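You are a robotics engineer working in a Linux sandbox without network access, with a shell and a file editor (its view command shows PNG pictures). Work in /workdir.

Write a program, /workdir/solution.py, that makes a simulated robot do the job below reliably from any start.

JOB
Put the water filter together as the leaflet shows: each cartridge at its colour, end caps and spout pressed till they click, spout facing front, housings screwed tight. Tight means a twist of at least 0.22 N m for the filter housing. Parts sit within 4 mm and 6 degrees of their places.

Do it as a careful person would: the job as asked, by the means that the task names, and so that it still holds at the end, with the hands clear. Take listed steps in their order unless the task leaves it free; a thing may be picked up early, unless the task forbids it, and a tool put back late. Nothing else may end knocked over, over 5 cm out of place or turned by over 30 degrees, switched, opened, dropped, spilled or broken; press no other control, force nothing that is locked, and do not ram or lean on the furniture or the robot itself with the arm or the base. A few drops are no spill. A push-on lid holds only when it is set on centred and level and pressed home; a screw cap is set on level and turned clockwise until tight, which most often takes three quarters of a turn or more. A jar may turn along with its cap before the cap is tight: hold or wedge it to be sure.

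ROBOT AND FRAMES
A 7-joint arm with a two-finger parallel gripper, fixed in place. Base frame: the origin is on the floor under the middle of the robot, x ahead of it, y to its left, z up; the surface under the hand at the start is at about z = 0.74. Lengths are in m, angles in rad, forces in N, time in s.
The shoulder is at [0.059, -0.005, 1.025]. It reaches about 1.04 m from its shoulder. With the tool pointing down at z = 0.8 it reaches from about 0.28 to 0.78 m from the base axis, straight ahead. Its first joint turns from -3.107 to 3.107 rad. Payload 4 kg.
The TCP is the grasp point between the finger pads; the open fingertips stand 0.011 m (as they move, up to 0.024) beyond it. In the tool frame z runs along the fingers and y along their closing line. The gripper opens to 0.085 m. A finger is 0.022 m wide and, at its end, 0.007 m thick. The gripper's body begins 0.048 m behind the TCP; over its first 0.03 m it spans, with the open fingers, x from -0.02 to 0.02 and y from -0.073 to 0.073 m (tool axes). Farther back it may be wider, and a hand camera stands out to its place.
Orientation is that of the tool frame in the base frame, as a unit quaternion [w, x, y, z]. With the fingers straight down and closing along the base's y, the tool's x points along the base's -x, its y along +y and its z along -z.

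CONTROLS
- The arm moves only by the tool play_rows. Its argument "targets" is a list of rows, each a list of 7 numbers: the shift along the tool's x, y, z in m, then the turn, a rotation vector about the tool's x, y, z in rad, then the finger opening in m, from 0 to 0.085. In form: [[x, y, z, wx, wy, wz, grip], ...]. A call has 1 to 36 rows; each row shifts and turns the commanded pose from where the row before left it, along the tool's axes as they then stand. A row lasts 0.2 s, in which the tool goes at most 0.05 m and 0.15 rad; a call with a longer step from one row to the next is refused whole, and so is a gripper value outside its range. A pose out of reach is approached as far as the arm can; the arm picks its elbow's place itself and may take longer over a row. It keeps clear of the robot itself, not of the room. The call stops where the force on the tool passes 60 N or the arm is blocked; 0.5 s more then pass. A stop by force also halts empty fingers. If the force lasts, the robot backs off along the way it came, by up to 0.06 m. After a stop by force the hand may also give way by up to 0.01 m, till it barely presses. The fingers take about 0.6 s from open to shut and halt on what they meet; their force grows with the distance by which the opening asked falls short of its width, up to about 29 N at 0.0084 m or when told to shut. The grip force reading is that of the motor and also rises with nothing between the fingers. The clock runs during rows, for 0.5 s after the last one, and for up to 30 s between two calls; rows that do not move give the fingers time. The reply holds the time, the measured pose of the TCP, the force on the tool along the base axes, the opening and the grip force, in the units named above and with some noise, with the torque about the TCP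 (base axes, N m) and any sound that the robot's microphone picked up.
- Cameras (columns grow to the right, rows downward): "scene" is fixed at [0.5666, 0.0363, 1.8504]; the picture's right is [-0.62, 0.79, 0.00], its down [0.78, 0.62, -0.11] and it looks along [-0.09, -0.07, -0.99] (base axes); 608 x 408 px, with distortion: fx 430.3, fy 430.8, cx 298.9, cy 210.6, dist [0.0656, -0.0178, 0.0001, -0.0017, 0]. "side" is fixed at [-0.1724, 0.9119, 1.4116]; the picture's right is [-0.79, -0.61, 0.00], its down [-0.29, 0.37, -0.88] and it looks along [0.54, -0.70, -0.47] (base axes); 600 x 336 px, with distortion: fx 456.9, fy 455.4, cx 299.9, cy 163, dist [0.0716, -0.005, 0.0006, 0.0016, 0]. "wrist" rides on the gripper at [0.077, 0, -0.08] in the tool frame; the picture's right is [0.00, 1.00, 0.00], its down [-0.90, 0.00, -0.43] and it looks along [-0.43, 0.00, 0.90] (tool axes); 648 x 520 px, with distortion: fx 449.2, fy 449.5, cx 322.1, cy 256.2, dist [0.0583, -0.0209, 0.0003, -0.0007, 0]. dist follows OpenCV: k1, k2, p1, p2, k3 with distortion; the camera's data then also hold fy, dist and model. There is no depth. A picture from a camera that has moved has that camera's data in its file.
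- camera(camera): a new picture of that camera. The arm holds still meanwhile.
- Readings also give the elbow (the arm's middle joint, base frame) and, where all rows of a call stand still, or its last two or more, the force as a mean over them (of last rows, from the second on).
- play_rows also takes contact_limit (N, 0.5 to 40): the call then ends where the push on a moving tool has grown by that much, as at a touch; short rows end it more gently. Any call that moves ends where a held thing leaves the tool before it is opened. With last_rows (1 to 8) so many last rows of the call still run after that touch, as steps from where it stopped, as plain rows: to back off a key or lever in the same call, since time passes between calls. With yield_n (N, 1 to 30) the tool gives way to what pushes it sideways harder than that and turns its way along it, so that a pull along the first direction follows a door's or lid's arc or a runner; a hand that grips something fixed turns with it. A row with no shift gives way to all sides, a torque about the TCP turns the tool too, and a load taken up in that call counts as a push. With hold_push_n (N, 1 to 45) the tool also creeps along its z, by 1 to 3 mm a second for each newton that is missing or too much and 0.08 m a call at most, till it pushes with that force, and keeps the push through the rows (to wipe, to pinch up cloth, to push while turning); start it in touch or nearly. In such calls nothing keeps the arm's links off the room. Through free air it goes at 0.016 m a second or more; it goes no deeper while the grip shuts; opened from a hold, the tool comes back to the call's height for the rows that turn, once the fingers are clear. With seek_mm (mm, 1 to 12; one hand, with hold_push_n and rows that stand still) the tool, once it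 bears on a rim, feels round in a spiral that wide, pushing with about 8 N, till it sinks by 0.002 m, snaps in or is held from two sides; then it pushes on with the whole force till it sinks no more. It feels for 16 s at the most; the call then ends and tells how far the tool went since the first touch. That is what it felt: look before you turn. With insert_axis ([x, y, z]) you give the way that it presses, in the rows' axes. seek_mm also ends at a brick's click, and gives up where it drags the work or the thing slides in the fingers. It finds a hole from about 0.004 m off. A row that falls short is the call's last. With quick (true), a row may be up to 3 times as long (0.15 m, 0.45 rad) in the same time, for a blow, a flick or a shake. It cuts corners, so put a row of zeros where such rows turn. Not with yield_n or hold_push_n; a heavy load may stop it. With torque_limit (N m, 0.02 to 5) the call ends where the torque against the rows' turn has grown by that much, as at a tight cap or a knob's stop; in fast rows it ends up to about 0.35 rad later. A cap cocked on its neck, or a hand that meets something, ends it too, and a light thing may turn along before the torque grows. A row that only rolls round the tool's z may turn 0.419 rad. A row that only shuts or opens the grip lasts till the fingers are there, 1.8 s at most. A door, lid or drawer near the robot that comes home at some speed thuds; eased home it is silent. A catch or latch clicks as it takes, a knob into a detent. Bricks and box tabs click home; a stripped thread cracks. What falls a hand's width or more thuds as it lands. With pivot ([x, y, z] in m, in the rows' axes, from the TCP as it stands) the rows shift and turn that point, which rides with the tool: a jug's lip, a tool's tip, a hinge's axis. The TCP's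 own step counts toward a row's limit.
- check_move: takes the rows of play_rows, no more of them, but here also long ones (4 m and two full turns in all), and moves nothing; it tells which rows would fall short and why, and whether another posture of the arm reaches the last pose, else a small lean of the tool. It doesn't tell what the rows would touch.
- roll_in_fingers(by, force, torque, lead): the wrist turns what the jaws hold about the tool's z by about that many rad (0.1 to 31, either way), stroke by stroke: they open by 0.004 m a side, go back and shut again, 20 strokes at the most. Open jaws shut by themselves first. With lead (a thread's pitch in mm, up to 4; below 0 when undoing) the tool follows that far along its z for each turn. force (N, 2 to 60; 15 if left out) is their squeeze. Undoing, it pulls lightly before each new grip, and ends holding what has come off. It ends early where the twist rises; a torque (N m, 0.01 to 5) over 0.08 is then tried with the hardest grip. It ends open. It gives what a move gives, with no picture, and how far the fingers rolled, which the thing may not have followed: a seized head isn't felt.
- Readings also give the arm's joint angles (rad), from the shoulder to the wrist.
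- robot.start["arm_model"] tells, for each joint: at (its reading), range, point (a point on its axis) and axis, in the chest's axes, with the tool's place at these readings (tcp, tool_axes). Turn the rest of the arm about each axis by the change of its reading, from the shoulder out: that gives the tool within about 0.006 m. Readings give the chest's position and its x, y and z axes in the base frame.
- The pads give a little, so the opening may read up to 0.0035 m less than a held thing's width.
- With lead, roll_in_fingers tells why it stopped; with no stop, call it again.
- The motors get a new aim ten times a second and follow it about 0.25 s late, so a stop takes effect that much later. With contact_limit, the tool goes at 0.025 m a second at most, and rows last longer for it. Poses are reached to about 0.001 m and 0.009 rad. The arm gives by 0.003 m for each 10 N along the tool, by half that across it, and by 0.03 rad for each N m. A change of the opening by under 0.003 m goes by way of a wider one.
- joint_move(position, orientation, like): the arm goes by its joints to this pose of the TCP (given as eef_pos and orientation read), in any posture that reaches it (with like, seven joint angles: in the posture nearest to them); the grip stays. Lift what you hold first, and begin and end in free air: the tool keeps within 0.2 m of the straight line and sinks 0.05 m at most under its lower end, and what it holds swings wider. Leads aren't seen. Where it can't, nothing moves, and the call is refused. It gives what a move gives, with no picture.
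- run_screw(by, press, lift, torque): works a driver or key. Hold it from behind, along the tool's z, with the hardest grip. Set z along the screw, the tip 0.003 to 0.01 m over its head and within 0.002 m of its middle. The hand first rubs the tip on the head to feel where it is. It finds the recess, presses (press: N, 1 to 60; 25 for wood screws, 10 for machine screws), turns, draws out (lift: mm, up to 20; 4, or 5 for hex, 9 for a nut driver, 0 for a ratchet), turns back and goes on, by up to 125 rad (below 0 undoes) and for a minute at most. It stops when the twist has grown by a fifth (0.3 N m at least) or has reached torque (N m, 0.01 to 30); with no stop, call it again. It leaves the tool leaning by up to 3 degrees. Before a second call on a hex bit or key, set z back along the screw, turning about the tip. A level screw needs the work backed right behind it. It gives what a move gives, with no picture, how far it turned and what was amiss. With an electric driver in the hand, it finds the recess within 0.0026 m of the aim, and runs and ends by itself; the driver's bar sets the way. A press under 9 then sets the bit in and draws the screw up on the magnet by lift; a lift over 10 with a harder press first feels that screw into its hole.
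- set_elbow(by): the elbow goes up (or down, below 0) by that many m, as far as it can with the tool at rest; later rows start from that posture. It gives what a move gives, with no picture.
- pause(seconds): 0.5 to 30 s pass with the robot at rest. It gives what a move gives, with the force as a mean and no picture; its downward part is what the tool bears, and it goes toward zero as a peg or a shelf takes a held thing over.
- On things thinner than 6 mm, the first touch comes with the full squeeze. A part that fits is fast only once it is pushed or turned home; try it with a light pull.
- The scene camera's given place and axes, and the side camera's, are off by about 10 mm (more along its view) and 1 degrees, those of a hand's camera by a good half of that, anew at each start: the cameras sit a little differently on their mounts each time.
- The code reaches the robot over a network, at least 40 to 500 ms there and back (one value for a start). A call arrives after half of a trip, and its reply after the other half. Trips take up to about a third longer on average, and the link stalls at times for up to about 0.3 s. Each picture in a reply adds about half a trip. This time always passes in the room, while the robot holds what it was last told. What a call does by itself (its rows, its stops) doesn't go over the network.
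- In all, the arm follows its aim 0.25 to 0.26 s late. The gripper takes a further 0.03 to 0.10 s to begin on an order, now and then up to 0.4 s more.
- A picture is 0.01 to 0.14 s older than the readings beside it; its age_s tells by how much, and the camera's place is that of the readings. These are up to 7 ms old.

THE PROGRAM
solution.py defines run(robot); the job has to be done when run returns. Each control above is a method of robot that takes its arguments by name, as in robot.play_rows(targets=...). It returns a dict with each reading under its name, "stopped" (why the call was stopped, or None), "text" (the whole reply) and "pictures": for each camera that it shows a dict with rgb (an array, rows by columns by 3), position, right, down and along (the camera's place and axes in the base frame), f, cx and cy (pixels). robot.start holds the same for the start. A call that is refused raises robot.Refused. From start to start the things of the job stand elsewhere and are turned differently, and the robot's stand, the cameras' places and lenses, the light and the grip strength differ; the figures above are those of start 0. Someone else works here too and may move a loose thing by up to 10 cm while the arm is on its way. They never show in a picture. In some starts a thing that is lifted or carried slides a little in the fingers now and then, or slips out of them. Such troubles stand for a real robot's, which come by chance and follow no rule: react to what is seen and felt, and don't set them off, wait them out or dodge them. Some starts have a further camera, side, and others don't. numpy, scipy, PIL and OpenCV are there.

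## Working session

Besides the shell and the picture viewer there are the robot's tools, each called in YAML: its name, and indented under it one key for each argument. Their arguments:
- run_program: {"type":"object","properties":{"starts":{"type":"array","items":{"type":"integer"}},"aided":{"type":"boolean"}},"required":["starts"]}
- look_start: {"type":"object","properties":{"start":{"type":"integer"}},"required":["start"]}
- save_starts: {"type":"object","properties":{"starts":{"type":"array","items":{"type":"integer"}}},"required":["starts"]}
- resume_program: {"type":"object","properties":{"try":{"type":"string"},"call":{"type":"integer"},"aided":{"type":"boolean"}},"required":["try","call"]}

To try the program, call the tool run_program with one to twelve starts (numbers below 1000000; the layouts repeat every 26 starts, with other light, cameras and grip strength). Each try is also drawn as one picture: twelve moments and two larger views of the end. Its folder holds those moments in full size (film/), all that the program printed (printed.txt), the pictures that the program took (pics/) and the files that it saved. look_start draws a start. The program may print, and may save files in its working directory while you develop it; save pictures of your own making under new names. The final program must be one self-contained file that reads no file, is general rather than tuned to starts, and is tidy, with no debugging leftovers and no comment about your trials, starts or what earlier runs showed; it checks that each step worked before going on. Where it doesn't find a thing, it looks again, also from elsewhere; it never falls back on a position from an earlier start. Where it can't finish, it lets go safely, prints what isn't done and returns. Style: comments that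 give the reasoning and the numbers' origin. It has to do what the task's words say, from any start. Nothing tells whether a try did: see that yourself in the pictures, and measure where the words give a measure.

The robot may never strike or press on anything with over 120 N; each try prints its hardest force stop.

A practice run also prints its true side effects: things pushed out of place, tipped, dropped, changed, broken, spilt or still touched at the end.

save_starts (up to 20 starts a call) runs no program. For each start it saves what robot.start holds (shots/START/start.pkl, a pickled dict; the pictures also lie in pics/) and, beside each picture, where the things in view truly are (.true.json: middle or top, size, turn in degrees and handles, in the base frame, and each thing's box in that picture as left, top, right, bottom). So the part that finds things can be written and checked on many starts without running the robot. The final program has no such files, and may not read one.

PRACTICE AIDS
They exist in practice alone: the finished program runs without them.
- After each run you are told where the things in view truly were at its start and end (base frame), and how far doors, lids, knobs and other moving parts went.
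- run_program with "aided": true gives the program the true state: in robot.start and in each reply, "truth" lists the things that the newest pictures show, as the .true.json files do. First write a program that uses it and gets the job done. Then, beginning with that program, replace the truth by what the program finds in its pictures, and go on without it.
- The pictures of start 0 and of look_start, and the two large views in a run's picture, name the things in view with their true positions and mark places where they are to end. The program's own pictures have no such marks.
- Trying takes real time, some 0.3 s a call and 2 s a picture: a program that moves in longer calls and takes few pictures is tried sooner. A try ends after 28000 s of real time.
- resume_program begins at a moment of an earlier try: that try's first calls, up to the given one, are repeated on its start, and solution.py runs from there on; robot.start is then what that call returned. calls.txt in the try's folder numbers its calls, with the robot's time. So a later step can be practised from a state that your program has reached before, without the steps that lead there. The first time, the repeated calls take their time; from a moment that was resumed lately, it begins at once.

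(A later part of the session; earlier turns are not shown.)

View /workdir/v/a.png

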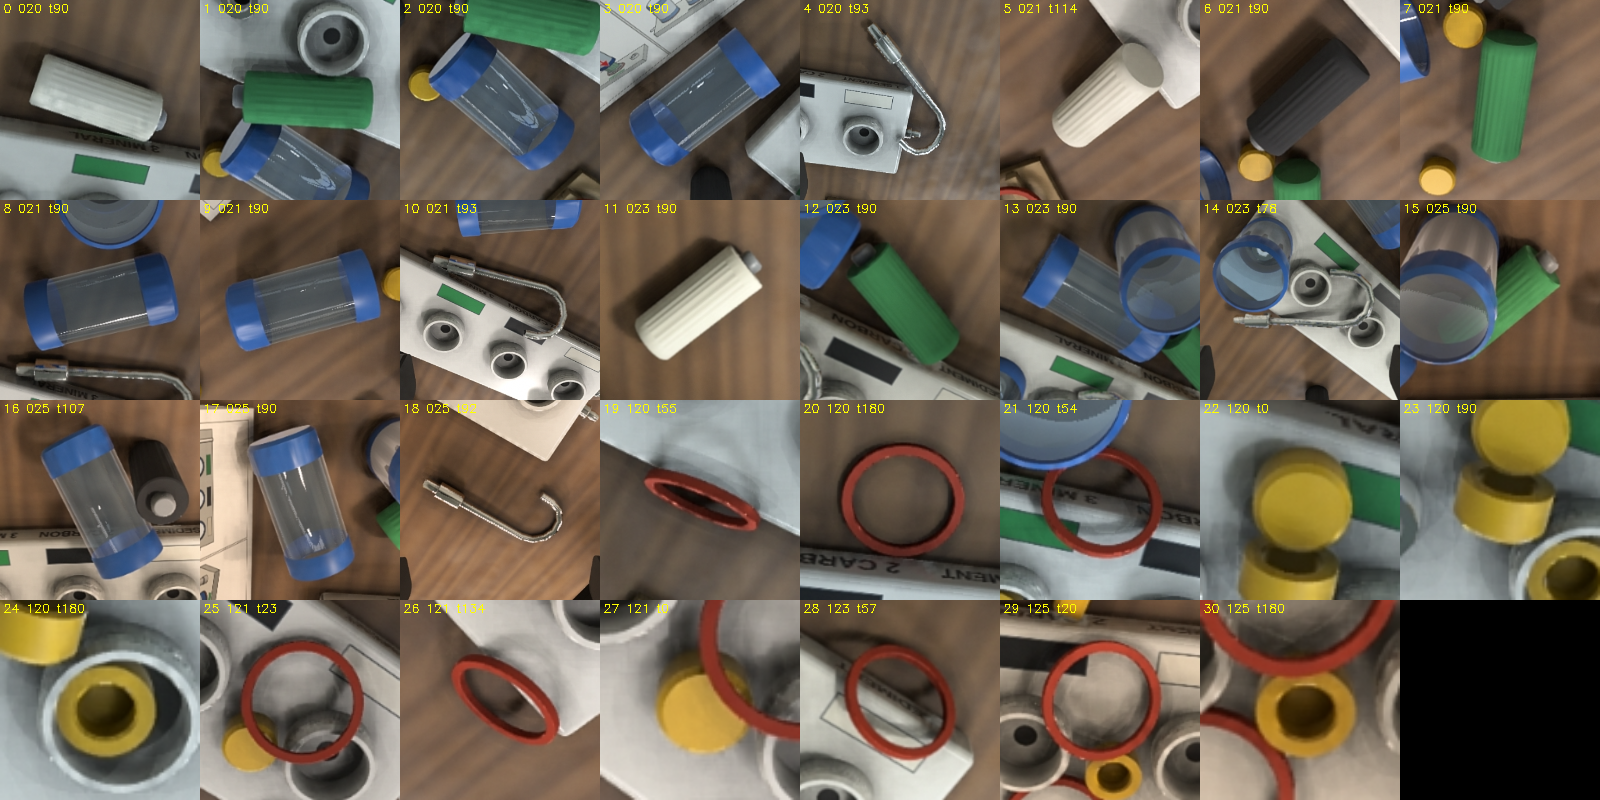

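```bash
cd /workdir; ls; wc -l src/*; cat build.sh
```

```text
build.sh
cal1.py
cal_cam.pkl
cal_eef.pkl
col1.py
col2.py
dev.py
e1.py
ex_lib.py
exp.py
exp_look.py
exp_look2.py
lay.py
lg.sh
lib.py
log.txt
meas.py
mont.py
ov.py
ov2.py
pics
prof.py
refine.py
rng.py
runs
s1.pkl
shots
slides.py
solution.py
sp1.py
sp2.py
src
src_018
st.py
start0
sub.py
sv.py
sv2.py
t1.py
t10.py
t11.py
t12.py
t13.py
t14.py
t15.py
t16.py
t17.py
t18.py
t19.py
t2.py
t3.py
t4.py
t5.py
t6.py
t7.py
t8.py
t9.py
tr.py
tu.py
v
zoom.py
  119 src/a_geo.py
  114 src/b_parts.py
  337 src/c_see.py
  191 src/d_room.py
  120 src/e_arm.py
  187 src/f_bench.py
  327 src/g_job.py
  156 src/h_steps.py
 1551 total
#!/bin/bash
# build.sh [dev file]: lib.py = program; solution.py = program + optional dev tail
cd /workdir; cat src/[a-y]_*.py > lib.py; cp lib.py solution.py; [ -n "$1" ] && cat "$@" >> solution.py; python3 -c "import solution"
```

```bash
cd /workdir; cat src/a_*.py src/b_*.py src/c_*.py
```

```text
"""Put the three-stage water filter together in the leaflet's order.

Gaskets round the necks, cartridges into the sockets at their colours, end caps on the
cartridges, housings screwed over them, and last the spout, facing the labelled side.

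The fits leave about a millimetre of play, so all finding is done with the hand camera:
its mount is first calibrated on the filter base, and then the known outline of each part
is fitted to the pictures, before it is gripped, in the fingers, and once it is in place.
Lengths are in m, angles in rad, forces in N; a pose is a 4 x 4 matrix.
"""
import re
from dataclasses import dataclass
from functools import lru_cache
from typing import NamedTuple

import cv2
import numpy as np
from scipy import ndimage
from scipy.optimize import least_squares
from scipy.spatial.transform import Rotation

DEG = np.pi / 180
UP = np.array([0.0, 0.0, 1.0])


class Trouble(Exception):
    """A step did not work out; the text says what was seen or felt."""


# ---------------------------------------------------------------- geometry

def rot(vector):
    return Rotation.from_rotvec(vector).as_matrix()


def rotvec(matrix):
    return Rotation.from_matrix(matrix).as_rotvec()


def rot_z(angle):
    c, s = np.cos(angle), np.sin(angle)
    return np.array([[c, -s, 0], [s, c, 0], [0, 0, 1.0]])


def pose(place=(0, 0, 0), axes=None):
    result = np.eye(4)
    result[:3, 3] = place
    if axes is not None:
        result[:3, :3] = axes
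    return result


def inverse(frame):
    return pose(-frame[:3, :3].T @ frame[:3, 3], frame[:3, :3].T)


def carry(frame, points):
    """Points given in a frame, in the coordinates that the frame is given in."""
    return np.asarray(points) @ frame[:3, :3].T + frame[:3, 3]


def raised(frame, height):
    return pose(UP * height) @ frame


def heading(vector):
    return np.arctan2(vector[1], vector[0])


def lean(frame):
    """Angle between a frame's z and the vertical."""
    return np.arccos(np.clip(frame[2, 2], -1, 1))


def apart(a, b):
    """Level distance between two poses."""
    return np.linalg.norm(a[:2, 3] - b[:2, 3])


def separation(a, b):
    """Distance and angle between two poses."""
    return np.linalg.norm((b - a)[:3, 3]), np.linalg.norm(rotvec(a[:3, :3].T @ b[:3, :3]))


def unit(v):
    return v / np.maximum(np.linalg.norm(v, axis=-1, keepdims=True), 1e-12)


def wrap(angle):
    return (angle + np.pi) % (2 * np.pi) - np.pi


def ramp(x, zero, one):
    return np.clip((x - zero) / (one - zero), 0, 1)


def rings(profile, count=48):
    """Points of a turned shape, from its (radius, height) corners."""
    turn = np.arange(count) * 2 * np.pi / count
    return np.vstack([np.c_[r * np.cos(turn), r * np.sin(turn), np.full(count, z)] for r, z in profile])


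def lattice(xs, ys, zs):
    return np.stack(np.meshgrid(xs, ys, zs, indexing="ij"), -1).reshape(-1, 3).astype(float)


def rounded_box(xs, ys, zs, radius):
    """Points along the edges of a box, about 20 mm apart."""
    inward, count = np.array([1, -1]), 2 + int(np.ptp(xs) / 0.02)
    return np.vstack([border(*(xs + x * inward), *(ys + y * inward), level, count)
                      for x, y, z in radius * (1 - unit(lattice([0, 1, 2], [0, 1, 2], [0, 1, 2])[1:]))
                      for level in zs + z * inward])


def border(x0, x1, y0, y1, z, count):
    """Points along the four sides of a level rectangle."""
    return np.vstack([lattice(np.linspace(x0, x1, count), [y0, y1], [z]),
                      lattice([x0, x1], np.linspace(y0, y1, count)[1:-1], [z])])


# ---------------------------------------------------------------- the parts and the hand
# Sizes are the parts' own, measured on close pictures from several sides.

TABLE = 0.74                    # nominal; the calibration on the base measures it anew

# The base's frame lies on its top face at the middle socket: x towards the spout's port,
# and the labelled front towards -y.
PLATE_X, PLATE_Y, PLATE_THICK = (-0.138, 0.182), (-0.06, 0.06), 0.028
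PLATE_ROUND = 0.0043            # the radius of its edges
SOCKET_X = {"white": -0.088, "black": 0.0, "green": 0.088}
NECK_RADIUS, NECK_HEIGHT = 0.023, 0.018
PORT_X, PORT_RADIUS, PORT_HEIGHT = 0.154, 0.012, 0.016
LABEL_Y, LABEL_HALF = -0.0445, (0.0274, 0.0084)
THREAD_START, THREAD_PITCH = 0.0138, 0.003      # a housing set on its neck stands this high
DRAIN_RADIUS = 0.006            # the dark hole in each socket's floor

# The spout's frame lies under its collar, with the bow towards +x.
PEG_LENGTH, COLLAR_RADIUS, COLLAR_HEIGHT = 0.018, 0.010, 0.0265
TUBE_RADIUS, BOW_RADIUS, BOW_LEVEL = 0.004, 0.030, 0.119
BLOCK_X, BLOCK_Y, BLOCK_HEIGHT = (-0.03, 0.06), (-0.035, 0.035), 0.0235     # about its hole
LEAN_IN_BLOCK, LEAN_IN_PORT = 1.5 * DEG, 4 * DEG      # the bow's weight tips it as far as the peg's play allows

REST_HALF, REST_BOARD, REST_HEIGHT, REST_PITCH = (0.125, 0.035), 0.006, 0.016, 0.085
RAILS_HALF = 0.019              # each gasket lies on two rails that run across the rest
CARTRIDGE_BODY = 0.085
HOUSING_FOOT = ((0.0277, 0), (0.0276, 0.013))      # clear plastic joins this band to the top one
NIPPLE = ((0.008, CARTRIDGE_BODY), (0.008, 0.0905), (0.0067, 0.0926))

# The leaflet is an A3 sheet that leans back from its lower edge, towards +x, over a foot.
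SHEET_HALF, SHEET_BACK, SHEET_HEIGHT, SHEET_FOOT = 0.21, 0.134, 0.265, 0.193


@dataclass(frozen=True, eq=False)
class Kind:
    """A sort of part. Its frame lies at the middle of its foot, z along its axis."""
    name: str
    colour: str
    radius: float
    height: float
    profile: tuple              # what has that colour, as (radius, height) corners
    grip_width: float
    grip_level: float           # the height on the axis that is gripped ...
    grip_inset: float           # ... by the spot this far behind the fingertips
    tip_floor: float            # the fingertips stay above this height on the part


def cartridge(colour):
    body = ((0.016, 0), (0.0181, 0.002), (0.0181, 0.0835), (0.0171, CARTRIDGE_BODY))
    return Kind(colour + " cartridge", colour, 0.018, 0.093, body, 0.036, 0.067, 0.017, 0.002)


GASKET = Kind("gasket", "red", 0.029, 0.005,
              ((0.0282, -0.0003), (0.0288, 0.0005), (0.0288, 0.0052), (0.0282, 0.0055)),
              0.058, -0.005, 0.0, -0.005)
CARTRIDGES = {colour: cartridge(colour) for colour in SOCKET_X}
CAP = Kind("end cap", "yellow", 0.014, 0.014, ((0.0141, 0), (0.0141, 0.0115), (0.0122, 0.014)),
           0.028, 0.005, 0.003, 0.002)
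HOUSING = Kind("housing", "blue", 0.028, 0.110,
               ((0.0273, 0.0871), (0.0273, 0.1062), (0.0242, 0.110)),
               0.0545, 0.098, 0.012, 0.002)
SPOUT = Kind("spout", "grey", COLLAR_RADIUS, BOW_LEVEL + BOW_RADIUS + TUBE_RADIUS,
             ((COLLAR_RADIUS, 0), (COLLAR_RADIUS, COLLAR_HEIGHT - 0.001), (COLLAR_RADIUS - 0.001, COLLAR_HEIGHT)),
             2 * TUBE_RADIUS, 0.141, 0.017, 0.002)


def bow(turns):
    """Points on the middle line of the spout's bow; the turn runs from the stem (0) to the nozzle (pi)."""
    turns = np.asarray(turns)
    return np.c_[BOW_RADIUS * (1 - np.cos(turns)), 0 * turns, BOW_LEVEL + BOW_RADIUS * np.sin(turns)]


@lru_cache(maxsize=None)
def skin(kind):
    """A few points on a part's surface, for working out clearances."""
    if kind is SPOUT:
        return np.vstack([rings([(COLLAR_RADIUS, z) for z in (0, COLLAR_HEIGHT)], 6),
                          lattice([0], [0], np.linspace(-PEG_LENGTH, BOW_LEVEL, 10)),
                          bow(np.linspace(0, np.pi, 7)), [[2 * BOW_RADIUS, 0, BOW_LEVEL - 0.02]]])
    return rings([(kind.radius, z) for z in np.linspace(0, kind.height, 2 + int(kind.height / 0.03))], 12)


# The hand camera's nominal seat in the tool frame; its axes are right, down and along.
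CAMERA = pose([0.077, 0, -0.08], np.array([[0, 1, 0], [-0.90273, 0, -0.43020], [-0.43020, 0, 0.90273]]).T)
OPEN, PAD_HALF = 0.085, 0.011


def fingertip(opening):
    """How far the fingertips stand beyond the TCP: they swing on links (touched off on the table)."""
    return np.interp(opening, [0, 0.028, 0.04, 0.056, 0.07, OPEN], [0.0239, 0.0236, 0.0224, 0.0198, 0.0162, 0.0108])


def finger_pieces(opening):
    """The fingers as convex pieces in the tool frame: (half width in x, corners in y and z)."""
    y, tip = opening / 2, fingertip(opening)
    one = [(PAD_HALF, [(y, tip), (y + 0.0075, tip), (y + 0.0075, tip - 0.04), (y, tip - 0.04)]),
           (PAD_HALF, [(y + 0.0075, tip - 0.007), (y + 0.013, tip - 0.012), (y + 0.014, tip - 0.04), (y + 0.0075, tip - 0.04)]),
           (0.02, [(y, tip - 0.042), (y + 0.014, tip - 0.04), (y + 0.031, tip - 0.05), (0.074, -0.08), (0.06, -0.11), (0, -0.11)])]
    return [(half, np.array(corners) * [side, 1]) for side in (1, -1) for half, corners in one]


@lru_cache(maxsize=64)
def hand_skin(opening):
    """Points on the hand, its camera and the wrist, in the tool frame."""
    points = []
    for half, corners in finger_pieces(opening):
        for a, b in zip(corners, np.roll(corners, -1, 0)):
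            for y, z in np.linspace(a, b, 1 + int(np.linalg.norm(b - a) / 0.015), endpoint=False):
                points += [(x, y, z) for x in (-half, 0, half)]
    wrist = rings([(0.047, z) for z in np.linspace(-0.33, -0.085, 8)], 10)
    camera = lattice([0.04, 0.06, 0.08, 0.102], [-0.026, 0, 0.026], [-0.115, -0.068])
    wrist_camera = lattice([0.06, 0.095], [-0.05, -0.017, 0.017, 0.05], [-0.19, -0.14])
    return np.vstack([points, wrist, camera, wrist_camera])


# ---------------------------------------------------------------- pictures

def sample(image, pixels):
    pixels = np.asarray(pixels, np.float32)
    return cv2.remap(image, pixels[..., 0], pixels[..., 1], cv2.INTER_LINEAR, borderMode=cv2.BORDER_REPLICATE)


def wood_colour(rgb):
    """The table's colour in a picture, and the share of the picture that it takes."""
    pixels = rgb[::4, ::4].reshape(-1, 3)
    log = np.log(pixels + 4)
    warm = (log[:, 0] - log[:, 2] > 0.28) & (log[:, 0] - log[:, 1] < 0.55) & (log[:, 1] - log[:, 2] < 0.7)
    return (np.median(pixels[warm], 0) if warm.any() else np.median(pixels, 0)), warm.mean()


class View:
    """One picture of the hand camera, with its geometry and its colours."""

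    WOOD = np.array([1.31, 1.0, 0.75], np.float32)      # the table's colour where white is white

    def __init__(self, picture, opening, mount, wood=None):
        self.rgb = np.asarray(picture["rgb"], np.float32)
        self.size = np.array(self.rgb.shape[1::-1])
        self.focal = np.array([picture["f"], picture.get("fy", picture["f"])])
        self.centre = np.array([picture["cx"], picture["cy"]])
        self.dist = np.asarray(picture.get("dist", np.zeros(5)), float)
        axes = Rotation.from_matrix(np.array([picture["right"], picture["down"], picture["along"]]).T).as_matrix()
        self.given = pose(picture["position"], axes)
        # The given place follows the hand itself, more truly than the joint readings do.
        self.tool = self.given @ inverse(CAMERA)
        self.opening = opening
        self.set_mount(mount)
        # The table is the reference for the light: its hue from a wide view, its brightness from this one.
        own, share = wood_colour(self.rgb)
        self.wood = own if wood is None else wood * (own[1] / wood[1] if share > 0.15 else 1)
        self.maps = {}

    def set_mount(self, mount):
        self.camera = self.given @ pose(mount[:3], rot(mount[3:]))
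        self.place = self.camera[:3, 3]

    def project(self, points):
        q = (np.asarray(points) - self.place) @ self.camera[:3, :3]
        depth = np.maximum(q[..., 2], 1e-3)
        # Far outside the picture the lens formula would fold points back in.
        x, y = np.clip(q[..., 0] / depth, -1.3, 1.3), np.clip(q[..., 1] / depth, -1.3, 1.3)
        k1, k2, p1, p2, k3 = self.dist
        r2 = x * x + y * y
        gain = 1 + r2 * (k1 + r2 * (k2 + r2 * k3))
        u = x * gain + 2 * p1 * x * y + p2 * (r2 + 2 * x * x)
        v = y * gain + p1 * (r2 + 2 * y * y) + 2 * p2 * x * y
        return np.stack([u, v], -1) * self.focal + self.centre

    def before_lens(self, points):
        """Which points lie in the picture or not far outside it, where project() is true."""
        q = (points - self.place) @ self.camera[:3, :3]
        return abs(q[:, :2]).max(1) < 1.3 * q[:, 2]

    def pixels_per_metre(self, point):
        return self.focal[0] / np.linalg.norm(point - self.place)

    def colour(self, name):
        """How much each pixel is of the named colour, from 0 to 1."""
        if not self.maps:
            light = cv2.GaussianBlur(self.rgb, (0, 0), 0.7) * (self.WOOD / self.wood).astype(np.float32)
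            log = np.log(light + 0.04)
            # Log ratios to green don't change in shade. They are: wood (0.26, -0.27), white and black
            # about (0, 0), red (0.9, -0.3), yellow (0.24, -1.45), green (-0.6, -0.43), blue (-0.5, 0.5).
            r, b, bright = log[..., 0] - log[..., 1], log[..., 2] - log[..., 1], light[..., 1]
            grey = ramp(b - r, -0.42, -0.24) * ramp(r, -0.32, -0.16)
            woody = ramp(np.hypot(r - 0.26, b + 0.32), 0.3, 0.16)
            self.maps = {
                "red": ramp(r, 0.42, 0.68) * ramp(b, -0.9, -0.7),
                "yellow": ramp(b, -0.6, -1.0) * ramp(r, 0.7, 0.55),
                "green": ramp(r, -0.1, -0.4) * ramp(b, -0.08, -0.22),
                "blue": ramp(b - r, 0.3, 0.7) * ramp(b, 0.08, 0.22),
                "grey": grey,
                "glassy": ramp(b - r, -0.4, -0.2) * ramp(b, -0.25, -0.1),               # a housing, bands and all
                "white": grey * ramp(bright, 0.6, 0.9),
                "black": grey * ramp(bright, 0.95, 0.7),
                "wood": woody,
                "pale": woody * ramp(bright, 1.05, 1.35) * ramp(b + r, 0.0, -0.1),     # the block and the rest
                "dark": np.clip(1 - light[..., 0] / 2, 0, 1),                          # print on the white base
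            }
            self.maps["near blue"] = cv2.dilate(ramp(b - r, 0.15, 0.45) * ramp(b, 0.0, 0.15), np.ones((5, 5), np.uint8))
        return self.maps[name]

    def clear(self, blockers=()):
        """1 where neither the fingers nor the given convex bodies cover the picture, else 0."""
        mask = np.ones(self.rgb.shape[:2], np.uint8)
        fingers = [carry(self.tool, np.vstack([np.c_[np.full(len(c), x), c] for x in (-half, half)]))
                   for half, c in finger_pieces(self.opening)]
        for body in [*fingers, *blockers]:
            # Only what lies before the lens can be drawn.
            body = body[(body - self.place) @ self.camera[:3, 2] > 0.005]
            if len(body) > 2:
                cv2.fillConvexPoly(mask, cv2.convexHull(np.round(self.project(body)).astype(np.int32)), 0)
        return cv2.erode(mask, np.ones((7, 7), np.uint8), borderValue=0).astype(np.float32)


# ---------------------------------------------------------------- fitting outlines

class Piece(NamedTuple):
    """A convex body whose outline shows as the edge of a colour; only the stretch between two heights counts."""
    colour: str
    body: np.ndarray
    span: tuple = (-np.inf, np.inf)


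def silhouette(view, frame, body):
    """Points of a convex body that lie on its outline in a view, and the outline's outward normals."""
    near = view.before_lens(carry(frame, body))
    body = body[near] if near.sum() > 2 else body
    pixels = view.project(carry(frame, body))
    a = cv2.convexHull(pixels.astype(np.float32), returnPoints=False)[:, 0]
    b = np.roll(a, -1)
    side = pixels[b] - pixels[a]
    length = np.maximum(np.linalg.norm(side, axis=1), 1e-9)
    ends = np.r_[0, np.cumsum(length)]
    marks = np.arange(0, ends[-1], max(1.5, ends[-1] / 150))
    k = np.searchsorted(ends, marks, "right") - 1
    share = ((marks - ends[k]) / length[k])[:, None]
    normals = unit(np.c_[side[k, 1], -side[k, 0]])
    normals *= np.sign(((pixels[a[k]] - pixels[a].mean(0)) * normals).sum(1))[:, None]
    return body[a[k]] * (1 - share) + body[b[k]] * share, normals


def find_edges(view, colour, pixels, normals, reach):
    """Along each normal, the spot where the colour ends, and whether there is one within reach.

    The colour "any" stands for every change of light or hue: white on white and chrome have no other.
    """
    steps = np.arange(-reach - 4, reach + 4.01, 0.5)
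    lines = pixels[:, None] + steps[None, :, None] * normals[:, None]
    light = sample(view.rgb, lines)
    if colour == "any":
        drop = 2 * np.linalg.norm(ndimage.gaussian_filter1d(np.log(light + 15), 2, order=1, axis=1), axis=2)
    else:
        drop = -2 * ndimage.gaussian_filter1d(sample(view.colour(colour), lines), 2, order=1, axis=1)
    best = (drop * (abs(steps) <= reach) * (1 - 0.4 * (steps / reach) ** 2)).argmax(1)
    # The colour maps are not linear in the light, so the exact spot is the raw picture's steepest change.
    change = (ndimage.gaussian_filter1d(light, 1.2, order=1, axis=1) ** 2).sum(2)
    offset = steps[best]
    for _ in range(3):
        weight = change * np.exp(-0.5 * ((steps - offset[:, None]) / 1.2) ** 2) + 1e-12
        offset = (weight * steps).sum(1) / weight.sum(1)
    return pixels + offset[:, None] * normals, drop[np.arange(len(best)), best] > (0.05 if colour in ("dark", "any") else 0.1)


@dataclass
class Fit:
    pose: np.ndarray
    quality: float              # the share of the visible outline that lies on an edge
    seen: float                 # the share of the outline that is visible
    mount: np.ndarray = None


def fit_outlines(views, pieces, start, spread, reach=0.005, axes=np.eye(3), blockers=(), mount=None, pivot=(0, 0, 0)):
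    """Move a part until its outlines lie on the pictures' edges.

    The pieces are given in the part's frame. spread holds the expected error of the
    start in three shifts and three turns about the given axes; 0 keeps one fixed. With mount, the
    camera's seat is fitted as well.
    """
    spread = np.r_[spread, [0.006] * 3 + [0.012] * 3 if mount is not None else [0] * 6]
    free = spread > 0

    def unpack(x):
        step = np.zeros(12)
        step[free] = x * spread[free]
        if mount is not None:
            for view in views:
                view.set_mount(mount + step[6:])
        return pose(carry(start, pivot) + axes @ step[:3], rot(axes @ step[3:6]) @ start[:3, :3]) @ inverse(pose(pivot)), step[6:]

    def misfit(x):
        frame = unpack(x)[0]
        return np.concatenate([((view.project(carry(view.tool if on_hand else frame, points)) - edges) * normals).sum(1)
                               for view, on_hand, points, edges, normals in found] + [0.5 * x])

    x, frame = np.zeros(free.sum()), start
    masks = [view.clear(blockers) for view in views]
    widest = max(3.0, reach * max(view.pixels_per_metre(start[:3, 3]) for view in views))
    for pixels_reach in [*np.geomspace(widest, 2.5, 2 + int(np.log2(widest / 2.5) * 1.5)), 2.5]:
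        found, visible, total = [], 0, 0
        for view, mask in zip(views, masks):
            # The pads pin the camera down at close range, once the rest has brought them within a few pixels.
            fingers = pad_pieces(view.opening) if mount is not None and pixels_reach < 8 else []
            for on_hand, (colour, body, span) in [(False, piece) for piece in pieces] + [(True, piece) for piece in fingers]:
                place = view.tool if on_hand else frame
                points, normals = silhouette(view, place, body)
                pixels = view.project(carry(place, points))
                shown = (span[0] <= points[:, 2]) & (points[:, 2] <= span[1])
                total += shown.sum()
                if shown.any() and not on_hand:
                    shown &= sample(mask, pixels[None])[0] > 0.5
                visible += shown.sum()
                if shown.any():
                    edges, good = find_edges(view, colour, pixels[shown], normals[shown], pixels_reach)
                    found.append((view, on_hand, points[shown][good], edges[good], normals[shown][good]))
        count = sum(len(entry[2]) for entry in found)
        if count < 12:
            return Fit(start, 0.0, visible / max(total, 1), mount)
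        if free.any():
            x = least_squares(misfit, x, loss="cauchy", f_scale=max(0.4, pixels_reach / 4), max_nfev=20).x
        frame = unpack(x)[0]
    on_edge = (abs(misfit(x)[:count]) < 1.2).sum()
    return Fit(frame, on_edge / visible, visible / total, None if mount is None else mount + unpack(x)[1])


def pad_pieces(opening):
    """The last 25 mm of the two finger pads, with their chamfered tips, in the tool frame."""
    tip, ys = fingertip(opening), opening / 2 + np.array([0, 0.0066])
    pad = np.vstack([lattice([-x, x], ys, [tip - z]) for x, z in ((PAD_HALF, 0.03), (PAD_HALF, 0.0033), (PAD_HALF - 0.0029, 0))])
    return [Piece("any", pad * [1, side, 1], (tip - 0.025, np.inf)) for side in (1, -1)]


@lru_cache(maxsize=None)
def part_pieces(kind):
    """A part's coloured outline, and further ones that hold where gloss or a like background spoils the first."""
    outline = Piece("any" if kind.colour in ("white", "grey") else kind.colour, rings(kind.profile))
    top = Piece("any", rings(kind.profile[-1:]))
    if kind is HOUSING:
        return [outline, top, Piece("any", rings(HOUSING_FOOT + kind.profile[-1:]), (-np.inf, HOUSING_FOOT[-1][1] + 0.001))]
    if kind is CAP:
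        return [outline, top]
    return [outline] if kind in (GASKET, SPOUT) else [outline, Piece("any", rings(NIPPLE))]


@lru_cache(maxsize=None)
def base_pieces(drains):
    """The base's outline, its two dark labels and, while the sockets are empty, their drain holes."""
    pieces = [Piece("grey", rounded_box(PLATE_X, PLATE_Y, (-PLATE_THICK, 0), PLATE_ROUND))]
    for colour in ("black", "green"):
        pieces.append(Piece("dark", lattice(SOCKET_X[colour] + np.array([-1, 1]) * LABEL_HALF[0],
                                            LABEL_Y + np.array([-1, 1]) * LABEL_HALF[1], [0])))
    if drains:
        pieces += [Piece("dark", rings([(DRAIN_RADIUS, 0.0003)], 24) + [at, 0, 0]) for at in SOCKET_X.values()]
    return pieces


BLOCK_PIECES = [Piece("any", rounded_box(BLOCK_X, BLOCK_Y, (0, BLOCK_HEIGHT), 0.002))]


# ---------------------------------------------------------------- searching the table

def search(views, probes, level, yaws=(0.0,), around=None, blockers=(), count=1, gap=0.03):
    """The best places for a pattern that stands at the given height, as (score, pose).

    probes are (colour, weight, points): the colour should show at those points of the pattern, or,
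    with a weight below 0, should not. Each probe scores its weight times a mean from -0.5 to 0.5.
    """
    cell = 0.004 if around is None else 0.003
    (x0, x1), (y0, y1) = ((0.1, 1.2), (-0.85, 0.85)) if around is None else [(c - 0.22, c + 0.22) for c in around[:2]]
    xs, ys = np.arange(x0, x1, cell), np.arange(y0, y1, cell)
    margin = int(max(np.linalg.norm(points[:, :2], axis=1).max() for _, _, points in probes) / cell) + 2
    masks = [view.clear(blockers) for view in views]
    layers = {}
    for z in {z for _, _, points in probes for z in points[:, 2]}:
        grid = lattice(xs, ys, [level + z]).reshape(len(xs), len(ys), 3)
        pixels = [view.project(grid) for view in views]
        shown = [sample(mask, p) for mask, p in zip(masks, pixels)]
        for colour in {colour for colour, _, points in probes if z in points[:, 2]}:
            layer = sum(s * (sample(view.colour(colour), p) - 0.5) for view, p, s in zip(views, pixels, shown))
            layers[colour, z] = np.pad(layer / np.maximum(sum(shown), 1), margin)
    best, best_yaw = np.full((len(xs), len(ys)), -np.inf, np.float32), np.zeros((len(xs), len(ys)))
    for yaw in yaws:
        score = np.zeros_like(best)
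        for colour, weight, points in probes:
            part = np.zeros_like(best)
            for (i, j), z in zip(np.round((points @ rot_z(yaw).T)[:, :2] / cell).astype(int) + margin, points[:, 2]):
                part += layers[colour, z][i:i + len(xs), j:j + len(ys)]
            score += part * (weight / len(points))
        best_yaw[score > best] = yaw
        best = np.maximum(best, score)
    results = []
    for _ in range(count):
        i, j = np.unravel_index(best.argmax(), best.shape)
        results.append((float(best[i, j]), pose([xs[i], ys[j], level], rot_z(best_yaw[i, j]))))
        best[np.hypot(xs[:, None] - xs[i], ys[None] - ys[j]) < gap] = -np.inf
    return results


@lru_cache(maxsize=None)
def part_probes(kind):
    """A standing round part: its colour inside its outline, and not just outside."""
    r, top = kind.radius, kind.profile[-1][1]
    if kind is GASKET:
        return [("red", 1, rings([(0.0265, 0.004)], 16)), ("red", -1, rings([(0.017, 0.004), (0.037, 0.004)], 8))]
    if kind is HOUSING:
        return [("glassy", 0.7, rings([(0.02, z) for z in (0.005, 0.055, 0.107)], 8)),
                ("near blue", 0.6, rings([(0.026, 0.107), (0.0265, 0.095)], 12)),
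                ("glassy", -0.7, rings([(r + 0.008, 0.107), (r + 0.008, 0.005)], 10))]
    return [(kind.colour, 1, rings([(0.75 * r, top * share) for share in (0.05, 0.5, 0.95)], 8)),
            (kind.colour, -1, rings([(r + 0.008, 0.0), (r + 0.008, top)], 10))]


def base_probes():
    (x0, x1), (y0, y1) = PLATE_X, PLATE_Y
    return [("white", 1, border(x0 + 0.006, x1 - 0.006, y0 + 0.004, y1 - 0.004, 0, 8)),
            ("white", -1, border(x0 - 0.012, x1 + 0.012, y0 - 0.012, y1 + 0.012, 0, 8)),
            ("green", 0.3, lattice(SOCKET_X["green"] + np.array([-0.018, 0, 0.018]), [LABEL_Y], [0])),
            ("black", 0.3, lattice([-0.018, 0, 0.018], [LABEL_Y], [0]))]


def leaflet_probes():
    slope = SHEET_BACK / SHEET_HEIGHT

    def sheet(ys, heights):
        return np.array([(z * slope, y, z) for y in ys for z in heights])

    across, sides = np.linspace(-0.2, 0.2, 7), np.array([-1, 1])
    return [("white", 0.5, sheet(across, [0.008, 0.12, 0.25])),
            ("wood", 0.5, lattice([-0.012], across, [0.0])),
            ("white", 0.5, sheet(sides * (SHEET_HALF - 0.008), [0.008, 0.06, 0.12])),
            ("white", -0.5, sheet(sides * (SHEET_HALF + 0.012), [0.008, 0.06, 0.12]))]


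def block_probes():
    (x0, x1), (y0, y1) = BLOCK_X, BLOCK_Y
    return [("pale", 1, border(x0 + 0.005, x1 - 0.005, y0 + 0.005, y1 - 0.005, BLOCK_HEIGHT, 5)),
            ("pale", -1, border(x0 - 0.008, x1 + 0.008, y0 - 0.008, y1 + 0.008, BLOCK_HEIGHT, 5))]


def spout_probes():
    """Chrome shows grey only where it faces up: along the bow's back and on the collar's shoulder."""
    back = np.round(bow(np.array([45, 65, 90, 115, 135]) * DEG) + [0.003, 0, 0.002], 3)
    return [("grey", 1, back), ("grey", -1, np.vstack([back + [0, 0.011, 0], back - [0, 0.011, 0]])),
            ("grey", 0.6, rings([(0.0075, COLLAR_HEIGHT)], 8)), ("grey", -0.3, rings([(0.017, COLLAR_HEIGHT)], 8))]


def rest_probes():
    x, y = REST_HALF
    return [("pale", 1, border(0.004 - x, x - 0.004, 0.004 - y, y - 0.004, REST_BOARD, 9)),
            ("pale", -1, border(-x - 0.008, x + 0.008, -y - 0.008, y + 0.008, REST_BOARD, 9)),
            ("red", 0.5, np.vstack([rings([(0.0265, REST_HEIGHT + 0.004)], 8) + [i * REST_PITCH, 0, 0] for i in (-1, 0, 1)]))]
```

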